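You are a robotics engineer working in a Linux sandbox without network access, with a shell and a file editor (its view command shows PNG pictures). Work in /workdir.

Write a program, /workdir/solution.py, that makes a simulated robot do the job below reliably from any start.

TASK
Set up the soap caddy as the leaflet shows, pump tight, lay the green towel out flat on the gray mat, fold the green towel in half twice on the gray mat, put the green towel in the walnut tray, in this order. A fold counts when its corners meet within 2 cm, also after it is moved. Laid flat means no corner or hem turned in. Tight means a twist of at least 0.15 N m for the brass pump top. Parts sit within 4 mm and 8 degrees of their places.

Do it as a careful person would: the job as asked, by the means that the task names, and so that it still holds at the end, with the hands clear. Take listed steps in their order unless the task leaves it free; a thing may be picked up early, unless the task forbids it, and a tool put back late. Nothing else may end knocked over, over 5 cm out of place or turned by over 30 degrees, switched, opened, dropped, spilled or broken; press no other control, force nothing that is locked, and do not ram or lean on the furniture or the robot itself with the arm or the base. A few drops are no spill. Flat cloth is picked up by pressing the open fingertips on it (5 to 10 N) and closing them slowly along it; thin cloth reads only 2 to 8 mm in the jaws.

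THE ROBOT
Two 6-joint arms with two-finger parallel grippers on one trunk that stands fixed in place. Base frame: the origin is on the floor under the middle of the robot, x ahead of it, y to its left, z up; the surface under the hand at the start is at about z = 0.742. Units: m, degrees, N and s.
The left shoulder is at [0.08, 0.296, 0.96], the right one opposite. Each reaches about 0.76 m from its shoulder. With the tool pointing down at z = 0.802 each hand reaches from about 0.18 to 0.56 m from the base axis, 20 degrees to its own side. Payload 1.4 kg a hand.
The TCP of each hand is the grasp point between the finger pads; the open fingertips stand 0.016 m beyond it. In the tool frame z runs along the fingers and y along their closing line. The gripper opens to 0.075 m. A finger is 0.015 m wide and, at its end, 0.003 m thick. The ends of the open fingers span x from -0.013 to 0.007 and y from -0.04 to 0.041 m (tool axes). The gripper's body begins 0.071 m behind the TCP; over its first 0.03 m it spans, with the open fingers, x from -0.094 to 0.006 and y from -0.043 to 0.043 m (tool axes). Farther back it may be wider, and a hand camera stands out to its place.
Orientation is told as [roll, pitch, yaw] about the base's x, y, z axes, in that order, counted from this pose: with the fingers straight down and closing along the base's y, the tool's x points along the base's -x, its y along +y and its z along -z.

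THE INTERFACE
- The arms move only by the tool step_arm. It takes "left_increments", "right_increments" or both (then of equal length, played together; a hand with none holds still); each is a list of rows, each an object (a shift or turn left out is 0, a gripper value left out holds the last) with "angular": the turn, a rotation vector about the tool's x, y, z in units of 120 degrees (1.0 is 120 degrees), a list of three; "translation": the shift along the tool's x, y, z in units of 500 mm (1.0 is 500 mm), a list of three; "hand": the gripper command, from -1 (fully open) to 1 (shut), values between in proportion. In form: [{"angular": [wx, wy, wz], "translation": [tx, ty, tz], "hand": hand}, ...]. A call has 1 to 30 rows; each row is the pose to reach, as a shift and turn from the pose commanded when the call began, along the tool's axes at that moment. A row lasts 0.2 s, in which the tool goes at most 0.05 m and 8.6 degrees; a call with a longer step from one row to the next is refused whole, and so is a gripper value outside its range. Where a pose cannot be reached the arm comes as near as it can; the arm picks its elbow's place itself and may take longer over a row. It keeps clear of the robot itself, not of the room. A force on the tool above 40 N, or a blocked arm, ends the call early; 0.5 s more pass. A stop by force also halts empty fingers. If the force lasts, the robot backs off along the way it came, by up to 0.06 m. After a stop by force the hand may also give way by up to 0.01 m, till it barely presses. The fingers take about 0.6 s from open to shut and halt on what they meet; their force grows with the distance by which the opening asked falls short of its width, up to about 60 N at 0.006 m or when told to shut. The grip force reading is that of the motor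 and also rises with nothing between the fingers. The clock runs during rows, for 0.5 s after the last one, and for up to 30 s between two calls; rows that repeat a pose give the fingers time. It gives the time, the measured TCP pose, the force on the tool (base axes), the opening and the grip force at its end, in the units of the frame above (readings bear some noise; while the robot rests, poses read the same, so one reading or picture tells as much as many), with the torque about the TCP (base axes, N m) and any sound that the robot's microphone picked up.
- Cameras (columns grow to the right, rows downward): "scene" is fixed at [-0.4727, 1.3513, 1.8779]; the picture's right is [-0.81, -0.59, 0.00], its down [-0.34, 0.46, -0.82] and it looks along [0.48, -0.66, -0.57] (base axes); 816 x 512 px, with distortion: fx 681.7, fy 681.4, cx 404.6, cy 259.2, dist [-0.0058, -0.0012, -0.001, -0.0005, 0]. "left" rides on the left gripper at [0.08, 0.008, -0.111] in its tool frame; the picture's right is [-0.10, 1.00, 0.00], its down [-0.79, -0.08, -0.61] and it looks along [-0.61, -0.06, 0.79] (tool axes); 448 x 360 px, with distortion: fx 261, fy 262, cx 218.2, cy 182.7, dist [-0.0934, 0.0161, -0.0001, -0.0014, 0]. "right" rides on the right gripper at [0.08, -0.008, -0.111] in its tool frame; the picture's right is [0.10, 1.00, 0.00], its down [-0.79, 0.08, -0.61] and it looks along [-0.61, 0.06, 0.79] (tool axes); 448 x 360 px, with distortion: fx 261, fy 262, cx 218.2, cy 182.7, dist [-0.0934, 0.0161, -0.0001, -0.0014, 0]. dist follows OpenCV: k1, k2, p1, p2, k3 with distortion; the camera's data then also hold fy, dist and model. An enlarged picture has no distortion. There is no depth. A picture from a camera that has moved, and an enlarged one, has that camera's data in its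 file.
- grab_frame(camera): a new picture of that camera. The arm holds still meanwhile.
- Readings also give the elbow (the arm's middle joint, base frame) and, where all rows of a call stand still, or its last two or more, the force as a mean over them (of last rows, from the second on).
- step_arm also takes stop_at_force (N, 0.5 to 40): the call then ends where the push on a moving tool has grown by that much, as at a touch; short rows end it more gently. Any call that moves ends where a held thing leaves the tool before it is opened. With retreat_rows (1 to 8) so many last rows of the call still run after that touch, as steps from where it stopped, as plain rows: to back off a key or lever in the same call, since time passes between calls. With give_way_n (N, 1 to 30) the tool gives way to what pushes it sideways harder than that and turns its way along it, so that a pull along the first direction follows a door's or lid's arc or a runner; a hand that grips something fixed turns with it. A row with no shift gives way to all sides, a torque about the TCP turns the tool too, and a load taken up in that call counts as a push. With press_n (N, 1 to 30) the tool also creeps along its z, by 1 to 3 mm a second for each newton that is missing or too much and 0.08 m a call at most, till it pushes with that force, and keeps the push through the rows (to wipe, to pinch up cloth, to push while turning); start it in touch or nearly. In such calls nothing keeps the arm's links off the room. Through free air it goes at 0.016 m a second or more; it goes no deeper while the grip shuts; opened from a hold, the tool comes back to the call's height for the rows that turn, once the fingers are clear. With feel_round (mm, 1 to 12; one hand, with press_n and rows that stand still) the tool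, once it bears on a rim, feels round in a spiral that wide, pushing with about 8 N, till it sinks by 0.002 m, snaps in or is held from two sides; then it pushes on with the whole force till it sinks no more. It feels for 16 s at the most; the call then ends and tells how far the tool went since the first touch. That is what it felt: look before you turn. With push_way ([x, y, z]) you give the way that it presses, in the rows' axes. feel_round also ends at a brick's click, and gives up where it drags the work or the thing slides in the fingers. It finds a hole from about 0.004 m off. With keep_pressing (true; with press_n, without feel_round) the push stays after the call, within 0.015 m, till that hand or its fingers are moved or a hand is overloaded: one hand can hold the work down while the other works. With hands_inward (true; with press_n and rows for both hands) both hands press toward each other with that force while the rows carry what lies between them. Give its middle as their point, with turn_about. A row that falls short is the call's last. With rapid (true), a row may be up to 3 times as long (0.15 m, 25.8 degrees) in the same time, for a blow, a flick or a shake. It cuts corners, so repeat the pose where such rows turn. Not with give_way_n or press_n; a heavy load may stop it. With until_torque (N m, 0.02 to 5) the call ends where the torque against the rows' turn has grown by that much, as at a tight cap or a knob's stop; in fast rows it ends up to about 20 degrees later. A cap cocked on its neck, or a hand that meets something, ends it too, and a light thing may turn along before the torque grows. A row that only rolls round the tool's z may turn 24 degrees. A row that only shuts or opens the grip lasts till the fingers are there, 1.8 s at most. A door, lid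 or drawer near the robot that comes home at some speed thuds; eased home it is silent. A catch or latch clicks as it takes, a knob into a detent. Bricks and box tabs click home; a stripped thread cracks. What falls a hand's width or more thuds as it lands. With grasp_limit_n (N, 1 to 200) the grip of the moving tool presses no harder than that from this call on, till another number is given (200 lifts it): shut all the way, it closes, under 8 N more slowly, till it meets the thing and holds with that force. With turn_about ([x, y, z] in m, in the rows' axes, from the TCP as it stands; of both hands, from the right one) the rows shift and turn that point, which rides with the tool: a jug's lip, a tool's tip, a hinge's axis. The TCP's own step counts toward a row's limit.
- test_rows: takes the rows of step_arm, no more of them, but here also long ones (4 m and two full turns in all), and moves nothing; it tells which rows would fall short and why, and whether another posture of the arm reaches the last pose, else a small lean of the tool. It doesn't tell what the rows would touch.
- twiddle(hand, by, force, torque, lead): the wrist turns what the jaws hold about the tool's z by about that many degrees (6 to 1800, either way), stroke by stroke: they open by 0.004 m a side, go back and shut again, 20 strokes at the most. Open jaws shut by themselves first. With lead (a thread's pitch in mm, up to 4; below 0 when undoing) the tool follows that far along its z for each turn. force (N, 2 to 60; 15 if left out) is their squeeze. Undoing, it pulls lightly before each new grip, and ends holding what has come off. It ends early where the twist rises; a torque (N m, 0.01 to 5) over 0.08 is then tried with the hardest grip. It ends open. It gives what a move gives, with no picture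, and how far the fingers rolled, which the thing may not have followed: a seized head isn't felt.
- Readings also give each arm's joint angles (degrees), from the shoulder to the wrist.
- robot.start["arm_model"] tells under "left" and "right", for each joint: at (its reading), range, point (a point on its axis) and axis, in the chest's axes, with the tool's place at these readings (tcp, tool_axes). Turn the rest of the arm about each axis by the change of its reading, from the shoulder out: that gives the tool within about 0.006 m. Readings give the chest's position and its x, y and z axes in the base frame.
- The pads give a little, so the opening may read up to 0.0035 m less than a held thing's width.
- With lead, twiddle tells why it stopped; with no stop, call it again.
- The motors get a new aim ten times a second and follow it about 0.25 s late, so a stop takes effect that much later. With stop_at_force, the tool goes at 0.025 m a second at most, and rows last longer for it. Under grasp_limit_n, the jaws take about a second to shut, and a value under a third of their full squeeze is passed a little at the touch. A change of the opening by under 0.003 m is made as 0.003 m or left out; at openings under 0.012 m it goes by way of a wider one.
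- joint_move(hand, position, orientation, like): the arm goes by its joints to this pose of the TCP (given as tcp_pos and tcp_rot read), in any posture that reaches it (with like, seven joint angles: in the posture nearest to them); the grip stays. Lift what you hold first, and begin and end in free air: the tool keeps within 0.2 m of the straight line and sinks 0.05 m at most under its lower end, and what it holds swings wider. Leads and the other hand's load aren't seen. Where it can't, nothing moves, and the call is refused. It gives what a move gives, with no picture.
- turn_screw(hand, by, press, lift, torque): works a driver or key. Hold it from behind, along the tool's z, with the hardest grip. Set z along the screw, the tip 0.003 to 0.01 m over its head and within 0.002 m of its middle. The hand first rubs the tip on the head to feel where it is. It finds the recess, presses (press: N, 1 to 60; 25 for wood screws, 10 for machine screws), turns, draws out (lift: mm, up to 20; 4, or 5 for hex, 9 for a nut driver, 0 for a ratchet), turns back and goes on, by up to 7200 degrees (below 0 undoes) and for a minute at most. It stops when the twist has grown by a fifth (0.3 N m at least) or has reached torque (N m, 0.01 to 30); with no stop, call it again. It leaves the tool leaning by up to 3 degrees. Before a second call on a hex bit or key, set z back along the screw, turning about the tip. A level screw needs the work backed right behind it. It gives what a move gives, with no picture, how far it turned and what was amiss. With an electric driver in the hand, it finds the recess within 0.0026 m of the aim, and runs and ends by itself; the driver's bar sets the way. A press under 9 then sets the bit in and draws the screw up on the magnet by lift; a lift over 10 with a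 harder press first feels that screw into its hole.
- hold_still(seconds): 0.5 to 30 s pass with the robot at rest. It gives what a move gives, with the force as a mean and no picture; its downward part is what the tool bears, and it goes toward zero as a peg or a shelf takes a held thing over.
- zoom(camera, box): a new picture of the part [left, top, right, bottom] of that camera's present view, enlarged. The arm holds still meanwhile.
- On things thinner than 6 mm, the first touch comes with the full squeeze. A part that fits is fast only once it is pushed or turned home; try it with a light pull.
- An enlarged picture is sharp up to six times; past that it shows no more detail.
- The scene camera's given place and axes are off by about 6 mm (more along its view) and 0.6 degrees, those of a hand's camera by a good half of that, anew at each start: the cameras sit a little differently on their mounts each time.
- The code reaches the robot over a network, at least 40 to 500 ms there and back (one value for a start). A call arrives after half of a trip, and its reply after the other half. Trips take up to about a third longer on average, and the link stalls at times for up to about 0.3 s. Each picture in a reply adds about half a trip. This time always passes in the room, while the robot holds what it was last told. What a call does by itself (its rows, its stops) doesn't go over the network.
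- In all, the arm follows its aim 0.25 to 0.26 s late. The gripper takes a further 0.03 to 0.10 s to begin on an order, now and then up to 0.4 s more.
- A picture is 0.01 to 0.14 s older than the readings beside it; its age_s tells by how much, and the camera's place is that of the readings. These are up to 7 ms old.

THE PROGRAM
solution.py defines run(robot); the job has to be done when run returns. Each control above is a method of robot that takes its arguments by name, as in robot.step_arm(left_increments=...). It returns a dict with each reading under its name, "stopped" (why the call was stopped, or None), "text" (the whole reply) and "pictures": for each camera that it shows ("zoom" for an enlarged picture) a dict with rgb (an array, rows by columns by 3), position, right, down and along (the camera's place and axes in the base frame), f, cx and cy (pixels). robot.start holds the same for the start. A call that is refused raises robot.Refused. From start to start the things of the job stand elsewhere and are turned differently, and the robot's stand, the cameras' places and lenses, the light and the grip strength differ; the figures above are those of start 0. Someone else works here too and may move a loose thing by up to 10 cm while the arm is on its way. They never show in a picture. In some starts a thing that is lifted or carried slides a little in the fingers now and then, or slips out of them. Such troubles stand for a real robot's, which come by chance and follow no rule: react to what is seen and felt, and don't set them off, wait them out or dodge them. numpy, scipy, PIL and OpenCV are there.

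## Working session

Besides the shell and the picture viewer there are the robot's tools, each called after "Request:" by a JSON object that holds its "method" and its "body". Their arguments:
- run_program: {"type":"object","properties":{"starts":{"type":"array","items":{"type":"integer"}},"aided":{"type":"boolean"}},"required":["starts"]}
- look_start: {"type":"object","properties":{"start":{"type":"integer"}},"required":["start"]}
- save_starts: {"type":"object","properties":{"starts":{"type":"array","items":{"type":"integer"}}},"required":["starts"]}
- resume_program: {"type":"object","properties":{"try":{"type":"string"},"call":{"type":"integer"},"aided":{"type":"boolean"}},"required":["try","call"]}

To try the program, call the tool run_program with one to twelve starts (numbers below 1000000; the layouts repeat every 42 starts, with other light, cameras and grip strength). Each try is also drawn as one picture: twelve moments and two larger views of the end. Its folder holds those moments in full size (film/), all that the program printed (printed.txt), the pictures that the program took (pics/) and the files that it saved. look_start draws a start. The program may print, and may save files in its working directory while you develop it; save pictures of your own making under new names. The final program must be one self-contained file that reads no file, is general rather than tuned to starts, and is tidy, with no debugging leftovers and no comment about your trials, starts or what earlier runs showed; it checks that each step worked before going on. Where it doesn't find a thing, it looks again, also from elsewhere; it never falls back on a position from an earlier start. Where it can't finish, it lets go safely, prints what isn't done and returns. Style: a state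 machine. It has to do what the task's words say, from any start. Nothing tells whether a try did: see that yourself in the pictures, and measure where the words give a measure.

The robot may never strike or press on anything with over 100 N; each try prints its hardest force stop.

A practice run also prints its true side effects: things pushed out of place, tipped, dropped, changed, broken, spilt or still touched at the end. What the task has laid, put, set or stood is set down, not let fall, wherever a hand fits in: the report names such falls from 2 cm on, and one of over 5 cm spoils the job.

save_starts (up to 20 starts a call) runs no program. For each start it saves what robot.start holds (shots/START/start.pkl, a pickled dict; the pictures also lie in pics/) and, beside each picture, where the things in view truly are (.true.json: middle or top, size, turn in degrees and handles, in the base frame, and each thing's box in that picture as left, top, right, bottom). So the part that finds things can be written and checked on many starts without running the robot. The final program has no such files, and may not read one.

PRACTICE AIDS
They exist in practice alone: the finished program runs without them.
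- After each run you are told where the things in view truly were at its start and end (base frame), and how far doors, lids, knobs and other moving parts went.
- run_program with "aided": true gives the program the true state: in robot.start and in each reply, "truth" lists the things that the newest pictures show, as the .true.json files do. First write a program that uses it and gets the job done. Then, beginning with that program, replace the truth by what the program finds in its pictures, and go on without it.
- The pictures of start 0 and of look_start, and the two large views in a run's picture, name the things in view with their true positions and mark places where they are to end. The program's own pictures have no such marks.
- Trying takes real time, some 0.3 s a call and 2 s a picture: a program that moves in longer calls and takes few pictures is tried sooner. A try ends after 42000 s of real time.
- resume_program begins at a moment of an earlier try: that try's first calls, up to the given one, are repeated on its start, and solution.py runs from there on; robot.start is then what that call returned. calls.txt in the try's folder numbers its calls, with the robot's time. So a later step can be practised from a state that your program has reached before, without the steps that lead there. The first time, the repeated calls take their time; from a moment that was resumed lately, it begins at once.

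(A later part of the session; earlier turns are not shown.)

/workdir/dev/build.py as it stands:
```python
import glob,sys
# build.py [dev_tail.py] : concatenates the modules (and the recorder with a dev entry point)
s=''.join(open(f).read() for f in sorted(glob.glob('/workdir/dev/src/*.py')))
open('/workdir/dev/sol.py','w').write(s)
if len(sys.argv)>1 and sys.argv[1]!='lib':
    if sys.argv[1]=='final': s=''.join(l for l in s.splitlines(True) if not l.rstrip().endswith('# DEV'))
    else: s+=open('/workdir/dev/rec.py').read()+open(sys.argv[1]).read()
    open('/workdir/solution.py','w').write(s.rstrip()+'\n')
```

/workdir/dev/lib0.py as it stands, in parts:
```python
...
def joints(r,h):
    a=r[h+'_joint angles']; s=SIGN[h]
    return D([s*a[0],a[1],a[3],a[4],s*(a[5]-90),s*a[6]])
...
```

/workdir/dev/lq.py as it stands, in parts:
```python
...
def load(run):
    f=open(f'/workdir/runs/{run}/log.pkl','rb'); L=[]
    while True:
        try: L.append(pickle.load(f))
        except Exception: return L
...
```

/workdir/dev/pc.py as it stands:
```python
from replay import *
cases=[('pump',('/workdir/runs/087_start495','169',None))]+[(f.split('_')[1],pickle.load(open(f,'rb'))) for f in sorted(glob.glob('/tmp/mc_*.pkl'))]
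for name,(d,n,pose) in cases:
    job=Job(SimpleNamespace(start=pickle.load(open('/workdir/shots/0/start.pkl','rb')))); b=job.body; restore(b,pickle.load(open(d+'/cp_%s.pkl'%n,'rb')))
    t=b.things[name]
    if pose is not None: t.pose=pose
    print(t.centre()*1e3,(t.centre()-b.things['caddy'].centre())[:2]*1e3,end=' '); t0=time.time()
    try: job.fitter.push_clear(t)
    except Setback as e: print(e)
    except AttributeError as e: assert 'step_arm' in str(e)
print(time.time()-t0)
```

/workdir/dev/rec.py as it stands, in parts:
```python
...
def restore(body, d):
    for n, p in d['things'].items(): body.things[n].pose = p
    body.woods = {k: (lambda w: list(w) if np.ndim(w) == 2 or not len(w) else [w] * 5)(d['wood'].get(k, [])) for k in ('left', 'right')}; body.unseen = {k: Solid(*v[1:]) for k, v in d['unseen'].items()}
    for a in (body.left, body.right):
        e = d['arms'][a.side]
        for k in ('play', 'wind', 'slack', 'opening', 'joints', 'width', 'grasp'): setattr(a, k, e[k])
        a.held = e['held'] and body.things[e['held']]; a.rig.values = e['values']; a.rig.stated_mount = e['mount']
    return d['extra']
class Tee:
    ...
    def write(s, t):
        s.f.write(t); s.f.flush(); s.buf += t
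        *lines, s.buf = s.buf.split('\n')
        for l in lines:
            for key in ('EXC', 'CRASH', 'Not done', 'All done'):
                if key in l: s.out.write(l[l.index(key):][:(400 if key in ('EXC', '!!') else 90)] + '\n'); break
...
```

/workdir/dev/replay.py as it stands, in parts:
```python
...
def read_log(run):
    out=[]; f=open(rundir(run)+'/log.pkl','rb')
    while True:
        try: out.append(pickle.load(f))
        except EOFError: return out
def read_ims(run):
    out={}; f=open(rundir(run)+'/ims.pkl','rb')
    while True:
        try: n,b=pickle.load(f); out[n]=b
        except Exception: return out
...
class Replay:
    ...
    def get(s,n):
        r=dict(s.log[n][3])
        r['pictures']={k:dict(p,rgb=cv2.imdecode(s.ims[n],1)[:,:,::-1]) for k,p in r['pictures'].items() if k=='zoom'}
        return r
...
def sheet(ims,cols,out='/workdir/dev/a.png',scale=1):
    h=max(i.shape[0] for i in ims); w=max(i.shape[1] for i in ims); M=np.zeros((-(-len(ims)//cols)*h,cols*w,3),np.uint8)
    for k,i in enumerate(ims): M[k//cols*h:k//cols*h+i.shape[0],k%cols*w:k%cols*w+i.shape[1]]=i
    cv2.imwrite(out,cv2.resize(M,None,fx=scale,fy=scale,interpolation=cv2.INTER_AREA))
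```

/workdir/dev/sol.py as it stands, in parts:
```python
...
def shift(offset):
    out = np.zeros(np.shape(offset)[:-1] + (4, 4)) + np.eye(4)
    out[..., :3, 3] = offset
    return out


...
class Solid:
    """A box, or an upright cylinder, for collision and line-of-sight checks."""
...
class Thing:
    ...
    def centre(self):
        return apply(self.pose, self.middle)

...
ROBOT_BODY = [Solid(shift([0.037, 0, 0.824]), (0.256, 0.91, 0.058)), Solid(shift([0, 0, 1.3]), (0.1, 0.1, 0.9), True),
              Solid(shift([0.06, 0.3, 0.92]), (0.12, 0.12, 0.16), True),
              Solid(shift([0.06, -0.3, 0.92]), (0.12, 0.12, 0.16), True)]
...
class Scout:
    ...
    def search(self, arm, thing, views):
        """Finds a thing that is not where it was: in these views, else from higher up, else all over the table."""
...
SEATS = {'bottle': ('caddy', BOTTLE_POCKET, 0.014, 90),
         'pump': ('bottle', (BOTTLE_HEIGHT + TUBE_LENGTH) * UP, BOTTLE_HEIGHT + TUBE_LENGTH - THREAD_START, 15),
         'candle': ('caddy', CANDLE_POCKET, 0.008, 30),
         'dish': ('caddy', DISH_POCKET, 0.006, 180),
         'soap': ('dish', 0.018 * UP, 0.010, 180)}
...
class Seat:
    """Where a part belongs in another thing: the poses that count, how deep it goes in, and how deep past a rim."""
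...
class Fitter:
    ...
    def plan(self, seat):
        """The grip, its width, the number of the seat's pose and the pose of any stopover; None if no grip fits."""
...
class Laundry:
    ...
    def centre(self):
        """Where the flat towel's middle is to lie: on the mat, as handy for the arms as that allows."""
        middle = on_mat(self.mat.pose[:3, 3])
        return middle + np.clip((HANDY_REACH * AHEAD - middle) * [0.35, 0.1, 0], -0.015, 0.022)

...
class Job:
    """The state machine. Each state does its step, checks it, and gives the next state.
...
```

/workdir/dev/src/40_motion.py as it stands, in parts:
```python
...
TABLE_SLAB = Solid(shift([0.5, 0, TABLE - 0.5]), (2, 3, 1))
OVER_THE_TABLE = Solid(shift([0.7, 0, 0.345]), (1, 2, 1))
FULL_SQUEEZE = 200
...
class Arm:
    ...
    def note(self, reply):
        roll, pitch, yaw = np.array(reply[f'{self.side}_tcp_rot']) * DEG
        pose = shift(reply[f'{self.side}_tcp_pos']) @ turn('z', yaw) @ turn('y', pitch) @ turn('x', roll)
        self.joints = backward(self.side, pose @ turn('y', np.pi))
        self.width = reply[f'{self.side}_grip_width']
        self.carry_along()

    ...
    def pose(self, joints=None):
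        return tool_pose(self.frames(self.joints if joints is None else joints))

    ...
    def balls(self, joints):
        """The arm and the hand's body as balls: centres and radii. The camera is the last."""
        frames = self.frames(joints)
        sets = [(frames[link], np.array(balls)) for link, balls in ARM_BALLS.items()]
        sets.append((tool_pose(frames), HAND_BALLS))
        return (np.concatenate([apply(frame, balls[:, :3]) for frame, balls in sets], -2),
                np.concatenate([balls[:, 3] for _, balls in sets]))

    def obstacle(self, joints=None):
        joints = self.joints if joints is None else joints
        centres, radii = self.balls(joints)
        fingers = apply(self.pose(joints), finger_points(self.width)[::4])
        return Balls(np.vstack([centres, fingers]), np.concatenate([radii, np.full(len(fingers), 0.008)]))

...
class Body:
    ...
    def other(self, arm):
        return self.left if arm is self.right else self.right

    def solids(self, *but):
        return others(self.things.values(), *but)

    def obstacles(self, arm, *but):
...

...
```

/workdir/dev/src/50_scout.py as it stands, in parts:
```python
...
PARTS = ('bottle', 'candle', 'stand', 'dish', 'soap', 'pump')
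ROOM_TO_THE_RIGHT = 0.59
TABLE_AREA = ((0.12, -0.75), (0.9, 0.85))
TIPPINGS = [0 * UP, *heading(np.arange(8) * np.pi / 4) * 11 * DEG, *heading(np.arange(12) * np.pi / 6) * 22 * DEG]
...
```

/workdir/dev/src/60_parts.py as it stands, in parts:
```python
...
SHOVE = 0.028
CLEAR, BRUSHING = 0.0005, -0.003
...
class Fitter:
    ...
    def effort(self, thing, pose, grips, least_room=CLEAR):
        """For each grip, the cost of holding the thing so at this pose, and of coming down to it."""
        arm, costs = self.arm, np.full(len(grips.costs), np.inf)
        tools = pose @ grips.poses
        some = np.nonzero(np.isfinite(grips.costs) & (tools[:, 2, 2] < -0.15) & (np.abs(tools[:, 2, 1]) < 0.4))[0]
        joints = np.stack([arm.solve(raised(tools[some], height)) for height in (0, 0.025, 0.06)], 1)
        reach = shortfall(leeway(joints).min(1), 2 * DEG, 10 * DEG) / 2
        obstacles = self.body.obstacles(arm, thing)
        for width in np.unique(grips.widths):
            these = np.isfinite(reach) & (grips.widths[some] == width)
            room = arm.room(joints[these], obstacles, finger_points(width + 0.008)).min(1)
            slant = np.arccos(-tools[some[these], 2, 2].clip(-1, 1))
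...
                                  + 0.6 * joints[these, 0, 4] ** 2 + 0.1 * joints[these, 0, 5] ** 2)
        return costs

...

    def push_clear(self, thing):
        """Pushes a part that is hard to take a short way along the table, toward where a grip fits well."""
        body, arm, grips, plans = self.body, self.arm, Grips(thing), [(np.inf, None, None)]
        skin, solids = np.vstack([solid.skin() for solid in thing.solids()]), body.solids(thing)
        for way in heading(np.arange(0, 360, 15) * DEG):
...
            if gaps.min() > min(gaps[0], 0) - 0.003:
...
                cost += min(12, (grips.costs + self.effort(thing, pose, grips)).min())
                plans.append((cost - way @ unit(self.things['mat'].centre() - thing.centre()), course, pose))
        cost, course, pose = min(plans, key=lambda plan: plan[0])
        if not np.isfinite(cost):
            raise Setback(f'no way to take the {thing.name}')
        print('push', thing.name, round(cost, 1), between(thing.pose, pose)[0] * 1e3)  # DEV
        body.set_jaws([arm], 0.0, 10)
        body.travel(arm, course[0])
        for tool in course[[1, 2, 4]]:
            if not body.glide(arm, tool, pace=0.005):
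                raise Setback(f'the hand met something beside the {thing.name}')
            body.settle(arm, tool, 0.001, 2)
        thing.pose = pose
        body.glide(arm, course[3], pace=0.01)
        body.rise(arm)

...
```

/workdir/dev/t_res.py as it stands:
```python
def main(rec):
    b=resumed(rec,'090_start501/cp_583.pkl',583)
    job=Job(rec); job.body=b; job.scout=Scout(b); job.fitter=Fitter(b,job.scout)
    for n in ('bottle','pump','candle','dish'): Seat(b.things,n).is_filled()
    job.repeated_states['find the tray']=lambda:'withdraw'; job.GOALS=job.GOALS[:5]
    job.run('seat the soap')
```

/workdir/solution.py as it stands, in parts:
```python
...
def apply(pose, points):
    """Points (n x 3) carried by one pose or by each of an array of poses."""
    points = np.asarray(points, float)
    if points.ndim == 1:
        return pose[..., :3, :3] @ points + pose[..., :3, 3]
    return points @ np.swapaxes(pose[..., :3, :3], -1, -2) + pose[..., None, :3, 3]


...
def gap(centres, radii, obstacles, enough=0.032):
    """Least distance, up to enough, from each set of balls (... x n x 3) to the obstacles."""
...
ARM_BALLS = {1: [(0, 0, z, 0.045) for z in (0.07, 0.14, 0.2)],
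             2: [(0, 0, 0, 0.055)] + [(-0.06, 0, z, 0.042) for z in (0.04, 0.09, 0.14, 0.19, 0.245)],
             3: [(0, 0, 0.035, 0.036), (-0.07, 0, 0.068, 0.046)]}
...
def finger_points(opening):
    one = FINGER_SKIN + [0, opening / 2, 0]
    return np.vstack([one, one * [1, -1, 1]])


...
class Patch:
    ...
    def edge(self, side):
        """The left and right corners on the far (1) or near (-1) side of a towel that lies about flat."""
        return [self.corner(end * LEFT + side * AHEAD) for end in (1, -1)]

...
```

```bash
cd /workdir/dev; python - <<'E'
def sub(f,a,b,n=1):
    s=open(f).read(); assert s.count(a)==n,(f,a,s.count(a)); open(f,'w').write(s.replace(a,b))
sub('src/40_motion.py','''OVER_THE_TABLE =''','''BODY_GUARD = Solid(shift([0.008, 0, 0]) @ ROBOT_BODY[0].pose, 2 * ROBOT_BODY[0].half)
OVER_THE_TABLE =''')
sub('src/40_motion.py','''        return [TABLE_SLAB, *self.unseen.values(), *self.solids(arm.held, *but), self.other(arm).obstacle()]''',
'''        return [TABLE_SLAB, BODY_GUARD, *self.unseen.values(), *self.solids(arm.held, *but), self.other(arm).obstacle()]''')
E
sh mk.sh t_res.py; cat > gd.py <<'E'
import os; os.environ['OMP_NUM_THREADS']=os.environ['OPENBLAS_NUM_THREADS']='1'
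import replay
from replay import *
import re,multiprocessing as mp,io,contextlib
G=BODY_GUARD
def one(d):
    out=[]; s=open(d+'/out.txt').read()
    for name in SEATS:
        m=re.search(r'== seat the %s call (\d+)'%name,s)
        if not m: continue
        job=Job(SimpleNamespace(start=pickle.load(open('/workdir/shots/0/start.pkl','rb')))); b=job.body; restore(b,pickle.load(open(d+'/cp_%s.pkl'%m.group(1),'rb')))
        t=b.things[name]
        if t.pose is None or t.centre()[0]>.3: continue
        r=[]
        for g in (ROBOT_BODY[0],G):
            replay.BODY_GUARD=g
            with contextlib.redirect_stdout(io.StringIO()) as o: job.fitter.plan(Seat(b.things,name))
            r.append(o.getvalue().split()[2:])
        out.append((d[-12:],name,(t.centre()[:2]*1e3).round().tolist(),*r))
    return out
if __name__=='__main__':
    D=[d for p in ('066','077','081','087','090') for d in sorted(glob.glob('/workdir/runs/%s_*'%p)) if os.path.exists(d+'/out.txt')]
    R=sum(mp.Pool(2).map(one,D),[]); print(len(R))
    for r in R:
        if r[3][1:]!=r[4][1:]: print(*r)
E
timeout 500 python gd.py
```

```text
69
066_start312 dish [267.0, 299.0] ['3.4', '684', 'True'] ['3.4', '675', 'True']
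087_start491 candle [192.0, 428.0] ['0.1', '150', 'True'] ['0.2', '46', 'True']
090_start502 dish [264.0, 294.0] ['2.9', '684', 'True'] ['3.1', '687', 'True']
```

Request:
{"method": "resume_program", "body": {"try": "090_start501", "call": 583, "aided": true}}

```text
start 501: the program ran to its end; ended at 983 s after 293 calls; force stops 0; side effects: soap bar on the floor; picture: runs/092_start501/film.png
truly, at the start (base frame, m): square soap bottle middle [0.229, 0.662, 0.785], turned -5.0 degrees; votive candle middle [0.221, 0.473, 0.765], turned -93.0 degrees; soap dish middle [0.242, 0.585, 0.749], turned -12.0 degrees; guest soap middle [0.21, 0.4, 0.751], turned 13.0 degrees; brass pump top middle [0.505, 0.511, 0.759], turned -128.0 degrees; green towel middle [0.548, -0.214, 0.759], its own corners [[0.513, -0.127, 0.743], [0.497, -0.239, 0.743], [0.525, -0.322, 0.765], [0.603, -0.108, 0.743]], 34% lying open; gray mat top [0.355, 0.155, 0.742], turned -90.0 degrees; walnut tray top [0.32, -0.202, 0.746], turned -85.0 degrees; marble soap caddy middle [0.35, 0.46, 0.751], turned -90.0 degrees; walnut tray middle [0.32, -0.202, 0.751], turned -85.0 degrees; pump stand middle [0.491, 0.474, 0.76], turned -113.0 degrees
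truly, at the end (base frame, m): 
Not done: soap in the dish
```

```bash
cd /workdir/dev; grep -v "^== \(set\|let\|seat the dish\)\|^caddy\|filled" ../runs/092_start501/out.txt | cut -c1-190 | head -14; python - <<'E'
from replay import *
run='092_start501'; ims=read_ims(run); L={e[0]:e for e in read_log(run)}
last=None
for n in sorted(L):
    c=[t['centre'] for t in L[n][3].get('truth') or [] if 'guest' in t['name']]
    if c and c!=last: print(n,c,end=' '); last=c
out=[]
for n in [n for n in sorted(ims) if n>585][:12]:
    im=cv2.resize(cv2.imdecode(ims[n],1),(224,180)); cv2.putText(im,str(n),(2,12),0,.45,(0,255,255),1); out.append(im)
sheet(out,6)
E
```

```text
== seat the soap call 583 t=645 cpu=0
confirm soap 0.54 0.55 [ 2.1 13.7 10.7] [-4.3 -1.6  0.1 21.1]
push soap 14.0 [-24.2 -14.    0. ]
confirm soap 0.08 0.41 [  1.6 -21.6  31.6] [-3.9  6.2  0.  19.5]
lost soap
Setback in "seat the soap": no place for the left camera to look from
lost soap
Setback in "seat the dish": the soap was not found
== seat the soap call 643 t=718 cpu=13
confirm soap 0.18 0.24 [   5.1 -199.4  -70.5] [-5.1 -1.3  0.  44.3]
lost soap
confirm soap 0.41 0.42 [  0.9 -27.7  21. ] [ -4.6  -0.8  -0.  -19.5]
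Setback in "seat the soap": no way to take the soap
== seat the soap call 684 t=764 cpu=25
0 [[0.179, 0.377, 0.751]] 598 [[0.155, 0.373, 0.751]] 599 [[0.15, 0.372, 0.751]] 
```

View /workdir/dev/a.png

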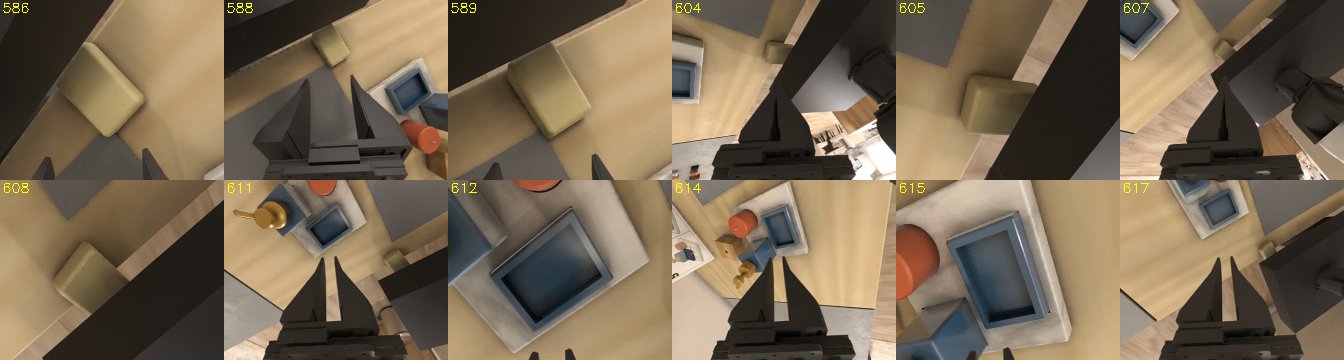

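```bash
cd /workdir/dev; python - <<'E'
def sub(f,a,b,n=1):
    s=open(f).read(); assert s.count(a)==n,(f,a,s.count(a)); open(f,'w').write(s.replace(a,b))
P='src/60_parts.py'
sub('src/50_scout.py','ROOM_TO_THE_RIGHT = 0.59\n','MAT_TO_TABLE_END, MAT_TO_TABLE_FRONT = 0.59, 0.2\n')
sub('src/50_scout.py','ROOM_TO_THE_RIGHT','MAT_TO_TABLE_END')
sub(P,'''    def push_clear(self, thing):
        """Pushes a part that is hard to take a short way along the table, toward where a grip fits well."""
''','''    def edge_room(self, place):
        """How far a place is from the table's edges, up to what is plenty."""
        x, y, _ = place - self.things['mat'].centre()
        return min(MAT_TO_TABLE_FRONT + x, MAT_TO_TABLE_END - abs(y), 0.08)

    def push_clear(self, thing):
        """Pushes a part that is hard to take a short way, to where a grip fits; never toward the table's edge."""
''')
sub(P,'''            if gaps.min() > min(gaps[0], 0) - 0.003:
''','''            is_safe = self.edge_room(thing.centre() + SHOVE * way) >= self.edge_room(thing.centre())
            if is_safe and gaps.min() > min(gaps[0], 0) - 0.003:
''')
sub(P,'cost += min(12, (grips.costs + self.effort(thing, pose, grips)).min())','cost += (grips.costs + self.effort(thing, pose, grips)).min()')
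E
python build.py; sed -i "s|^cases=.*|cases=[('soap',('/workdir/runs/090_start501','597',None))]+[(f.split('_')[1],pickle.load(open(f,'rb'))) for f in sorted(glob.glob('/tmp/mc_*.pkl'))]|; s|try: job.fitter.push_clear(t)|try: job.fitter.plan(Seat(b.things,name)) or job.fitter.push_clear(t)|" pc.py; python pc.py; python build.py final; cd ..; awk 'length>120' solution.py | wc -l; grep -c DEV solution.py; python -c "import solution"; python -m pyflakes solution.py 2>&1 | head; diff dev/final_085.py solution.py | grep "^>" | cut -c3-
```

```text
[177.2 375.6 751.1] [-171.1  -84.1] no way to take the soap
[402.5 368.8 749. ] [-96.9  58.2] plan dish 7.3 2576 False
[215.1 380.8 749. ] [-134.7  123.4] plan dish 9.3 3400 False
[223.1 317.1 749. ] [-127.2    7.6] no way to take the dish
[254.4 375.1 749. ] [-97.   64.9] plan dish 7.3 2068 False
[302.3 353.6 749. ] [-97.8  42.8] no way to take the dish
[647.5 531.4 755.6] [200.2  70.7] no way to take the pump
[617.  455.4 755.6] [164.7  97.3] push pump 5.6 [ 0. 28.  0.]
[695.9 513.2 755.6] [244.9 154.1] no way to take the pump
[479.1 571.2 755.6] [128. 162.] push pump 3.8 [-7.2 27.   0. ]
[558.5 432.8 755.6] [106.2  74.7] plan pump 3.2 4140 False
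[598.4 416.7 755.6] [147.4  57.6] push pump 4.3 [ -7.2 -27.    0. ]
[651.5 406.4 755.6] [149.3  94.9] no way to take the pump
[186.9 290.4 751. ] [-164.5  -19.7] no way to take the soap
6.37905740737915
0
0
python3.13: No module named pyflakes
    """The solids of the robot's body and of all things that are known, but for the given ones."""
    return ROBOT_BODY + [solid for thing in things if thing not in but for solid in thing.solids()]
BODY_GUARD = Solid(shift([0.008, 0, 0]) @ ROBOT_BODY[0].pose, 2 * ROBOT_BODY[0].half)
        return [TABLE_SLAB, BODY_GUARD, *self.unseen.values(), *self.solids(arm.held, *but), self.other(arm).obstacle()]
        margins = np.repeat([1, 0.7, 0.5], 6) * margin if leeway(goal, JOINT_RESERVE) > 0 else ()
        routes = (self.route(arm, goal, least) for least in margins)
        screens = [solid for solid in self.solids(subject) if solid.distance(target) > 0.015]
MAT_TO_TABLE_END, MAT_TO_TABLE_FRONT = 0.59, 0.2
        solids = self.body.solids(thing)
        body.unseen['right'] = Solid(shift([0.5, mat.pose[1, 3] - MAT_TO_TABLE_END - 0.5, 1]), (2, 1, 2))
        solids = self.body.solids(thing)
            bottle = self.things['bottle']
            if thing.name == 'pump' and (bottle.pose is None or self.is_gone(views, bottle)):
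                bottle.base = None
                self.find(views, bottle, tumbled=True)
LIGHT_FORCE = 3.0
SHOVE = 0.028
CLEAR, BRUSHING = 0.0005, -0.003
        self.failed_takes = 0
    def effort(self, thing, pose, grips, least_room=CLEAR):
            costs[some[these]] = (reach[these] + shortfall(room, least_room, 0.008) + 0.6 * slant ** 2
    def stopovers(self, thing, as_it_lies=False):
        if as_it_lies:
            attitude = shift(-thing.pose[:3, 3]) @ thing.pose
        elif thing.name == 'pump':
    def plan_stopover(self, thing, grips, setting, least_room=CLEAR):
        taking, plans = grips.costs + self.effort(thing, thing.pose, grips, least_room), []
        for pose in self.stopovers(thing, least_room == BRUSHING):
            there = self.effort(thing, pose, grips, least_room)
        """The grip, its width, the number of the seat's pose and the pose of any stopover; None if no grip fits."""
        for least_room in (CLEAR, BRUSHING):
            if not np.isfinite(cost):
                grips = Grips(thing).askew()
                cost, grip, stopover = self.plan_stopover(thing, grips, 0.0, least_room)
            return None
        return grips.poses[grip], grips.widths[grip], number, stopover

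    def plan_push(self, thing, skin, way):
        """The cost and the tool poses, from above to the end, of a push on a part with the shut fingertips."""
        arm, centre, side = self.arm, thing.centre(), np.cross(UP, way)
        aside, yaw, tilt = grid((0, -0.014, 0.014), np.arange(0, 360, 30) * DEG, np.arange(-30, 46, 15) * DEG)
        in_line = np.abs((skin - centre) @ side - aside[:, None]) < 0.005
        behind = np.where(in_line, (centre - skin) @ way, 0).max(1)
        contacts = centre + aside[:, None] * side - behind[:, None] * way + (thing.foot() + 0.006 - centre[2]) * UP
        steps = np.outer([-0.012, -0.012, -0.012, SHOVE / 2, SHOVE], way) + np.outer([0.06, 0.025, 0, 0, 0], UP)
        poses = shift(steps) @ (hand_pose(contacts, yaw, tilt) @ shift(-FINGERTIP * UP))[:, None]
        joints, tips, costs = arm.solve(poses), finger_points(0.0), np.full(len(poses), np.inf)
        some = (leeway(joints).min(1) > 2 * DEG) & (behind > 0)
        room = np.minimum(arm.room(joints[some, :3], self.body.obstacles(arm), tips).min(1),
                          arm.room(joints[some, 3:], self.body.obstacles(arm, thing), tips).min(1))
        costs[some] = shortfall(room, 0.002, 0.008) + 50 * np.abs(aside[some]) + tilt[some] ** 2
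        return costs.min(), poses[costs.argmin()]

    def edge_room(self, place):
        """How far a place is from the table's edges, up to what is plenty."""
        x, y, _ = place - self.things['mat'].centre()
        return min(MAT_TO_TABLE_FRONT + x, MAT_TO_TABLE_END - abs(y), 0.08)

    def push_clear(self, thing):
        """Pushes a part that is hard to take a short way, to where a grip fits; never toward the table's edge."""
        body, arm, grips, plans = self.body, self.arm, Grips(thing), [(np.inf, None, None)]
        skin, solids = np.vstack([solid.skin() for solid in thing.solids()]), body.solids(thing)
        for way in heading(np.arange(0, 360, 15) * DEG):
            gaps = gap(skin + np.linspace(0, SHOVE, 4)[:, None, None] * way, 0.0, solids)
            is_safe = self.edge_room(thing.centre() + SHOVE * way) >= self.edge_room(thing.centre())
            if is_safe and gaps.min() > min(gaps[0], 0) - 0.003:
                pose, (cost, course) = shift(SHOVE * way) @ thing.pose, self.plan_push(thing, skin, way)
                cost += (grips.costs + self.effort(thing, pose, grips)).min()
                plans.append((cost - way @ unit(self.things['mat'].centre() - thing.centre()), course, pose))
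        cost, course, pose = min(plans, key=lambda plan: plan[0])
        body.set_jaws([arm], 0.0, 10)
        body.travel(arm, course[0])
        for tool in course[[1, 2, 4]]:
            if not body.glide(arm, tool, pace=0.005):
                raise Setback(f'the hand met something beside the {thing.name}')
            body.settle(arm, tool, 0.001, 2)
        thing.pose = pose
        body.glide(arm, course[3], pace=0.01)
        body.rise(arm)
        """Lowers the held part into its seat; where it stands on the rim, lifts it and tries a little aside.

        A pump that swings in the jaws, or never seems to sink, may have caught on the thread and is left there.
        """
        heights, axes = [], []
            axes.append(arm.grasp[:3, 2])
            has_sunk = heights[-1] < max(seat.rim - 0.001, on_rim) - 0.6 * seat.rim
            if has_sunk or (seat.is_entered() and norm(axes[-1] - axes[0]) > 5 * DEG):
        if not seat.is_entered():
            raise Setback(f'the {part.name} does not go in')
        """Puts down on the mat what the hand still holds; a pump that could carry the bottle off is left on it."""
        arm, seat = self.arm, Seat(self.things, self.arm.held.name)
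        if seat.is_entered():
            sink = seat.part.pose[2, 3] - seat.poses()[0, 2, 3]
            self.body.glide(arm, raised(arm.pose(), -sink), pace=0.004, stop_at_force=12)
            return self.let_go()
        self.body.rise(arm)
        poses = self.stopovers(arm.held)
    def let_down(self):
        """Lowers the held part straight down: as far as the way is known to be free, and on till it bears."""
        body, arm = self.body, self.arm
        lowest = raised(arm.pose(), TABLE - arm.held.foot())
        poses = line(arm.pose(), lowest, 0.002)
        free = np.append(arm.room(arm.solve(poses), body.obstacles(arm), arm.tool_points()) > 0, False).argmin()
        if not free or body.glide(arm, poses[free - 1], pace=0.005, stop_at_force=30):
            body.glide(arm, lowest, pace=0.005, stop_at_force=12)

            plan = self.plan(seat)
            if plan is None or (self.failed_takes > 1 and seat.part.foot() < TABLE + 0.005):
                self.failed_takes = 0
                self.push_clear(seat.part)
                continue
            grip, width, number, stopover = plan
            self.failed_takes += 1
            self.failed_takes = 0
            sink = 0.001 * np.clip(1 - body.reply['left_contact_force'][2] / LIGHT_FORCE, -1, 1)
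        return Patch(views, around, self.body.solids(tray), layers, reach)
    TRIES, TOWEL_TRIES = 10, 50
        """Puts down what the hands still hold."""
                self.fitter.let_down()
```

```bash
cd /workdir/dev; python - <<'E'
f='src/40_motion.py'; s=open(f).read(); a="    def obstacles(self, arm, *but):\n"; assert s.count(a)==1
open(f,'w').write(s.replace(a,a+'        """What the arm keeps clear of; the guard covers the zone that the robot itself refuses to enter."""\n'))
E
python build.py; cat > sb2.py <<'E'
from replay import *
job=Job(SimpleNamespace(start=pickle.load(open('/workdir/shots/0/start.pkl','rb')))); b=job.body
rows=[]
for d in sorted(glob.glob('/workdir/runs/066*')+glob.glob('/workdir/runs/077*')+glob.glob('/workdir/runs/064*')):
    run=os.path.basename(d); L=[e for e in read_log(run) if e[1]=='step_arm']
    for arm in (b.left,b.right):
        J=[]
        for e in L: arm.note(e[3]); J.append(arm.joints)
        J=np.array(J); c,r=arm.balls(J); m=len(ARM_BALLS[1])
        g=np.minimum(gap(c[:,m:],r[m:],[BODY_GUARD],.1)-.004,gap(apply(arm.pose(J),finger_points(.06)),0.,[BODY_GUARD],.1))
        rows.append((round(g.min()*1e3),run,arm.side,L[g.argmin()][0]))
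print(sorted(rows)[:10])
E
python sb2.py; python build.py final; cd ..; awk 'length>120' solution.py | wc -l; grep -c DEV solution.py; python -c "import solution"; cp solution.py dev/final_093.py; cp -r dev/src dev/src_093
```

```text
[(-6, '077_start333', 'left', 459), (-1, '064_start289', 'left', 465), (2, '066_start304', 'left', 571), (2, '066_start306', 'left', 112), (2, '066_start312', 'left', 356), (2, '077_start361', 'right', 546), (3, '064_start272', 'left', 596), (4, '064_start272', 'right', 596), (4, '066_start303', 'left', 378), (6, '066_start310', 'left', 895)]
0
0
```

```bash
cd /workdir/dev; python - <<'E'
def sub(f,a,b,n=1):
    s=open(f).read(); assert s.count(a)==n,(f,a,s.count(a)); open(f,'w').write(s.replace(a,b))
M='src/40_motion.py'; P='src/60_parts.py'
sub(M,'        """What the arm keeps clear of; the guard covers the zone that the robot itself refuses to enter."""\n','')
sub(M,'BODY_GUARD = Solid(shift([0.008, 0, 0]) @ ROBOT_BODY[0].pose, 2 * ROBOT_BODY[0].half)\n','')
sub(M,'BODY_GUARD, ','')
sub(P,'CLEAR, BRUSHING = 0.0005, -0.003\n','CLEAR, BRUSHING = 0.0005, -0.003\nNEAR_THE_BODY = Solid(shift([0.008, 0, 0]) @ ROBOT_BODY[0].pose, 2 * ROBOT_BODY[0].half)\n')
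sub(P,'        obstacles = self.body.obstacles(arm, thing)\n','        obstacles = self.body.obstacles(arm, thing) + [NEAR_THE_BODY]\n')
sub(P,'''        room = np.minimum(arm.room(joints[some, :3], self.body.obstacles(arm), tips).min(1),
                          arm.room(joints[some, 3:], self.body.obstacles(arm, thing), tips).min(1))
''','''        obstacles = self.body.obstacles(arm, thing) + [NEAR_THE_BODY]
        room = np.minimum(arm.room(joints[some], obstacles, tips).min(1),
                          arm.room(joints[some, :3], thing.solids(), tips).min(1))
''')
E
python build.py; sed -i 's/BODY_GUARD/NEAR_THE_BODY/g; s/ or t.centre()\[0\]>.3//' gd.py; python pc.py | cut -d']' -f3 | tr '\n' ';'; timeout 540 python gd.py
```

```text
 no way to take the soap; plan dish 7.3 2576 False; plan dish 9.3 3400 False; no way to take the dish; plan dish 7.3 2068 False; no way to take the dish; no way to take the pump; push pump 5.6 [ 0. 28.  0.; no way to take the pump; push pump 3.8 [-7.2 27.   0. ; plan pump 3.2 4140 False; push pump 4.3 [ -7.2 -27.    0. ; no way to take the pump; no way to take the soap;6.197052001953125;212
066_start312 dish [267.0, 299.0] ['3.4', '684', 'True'] ['3.4', '675', 'True']
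087_start491 candle [192.0, 428.0] ['0.1', '150', 'True'] ['0.2', '46', 'True']
090_start502 dish [264.0, 294.0] ['2.9', '684', 'True'] ['3.1', '687', 'True']
```

```bash
cd /workdir/dev; python build.py final; cd ..; awk 'length>120' solution.py | wc -l; grep -c DEV solution.py; python -c "import solution"; cp solution.py dev/final_093.py; rm -rf dev/src_093; cp -r dev/src dev/src_093
```

```text
0
0
```

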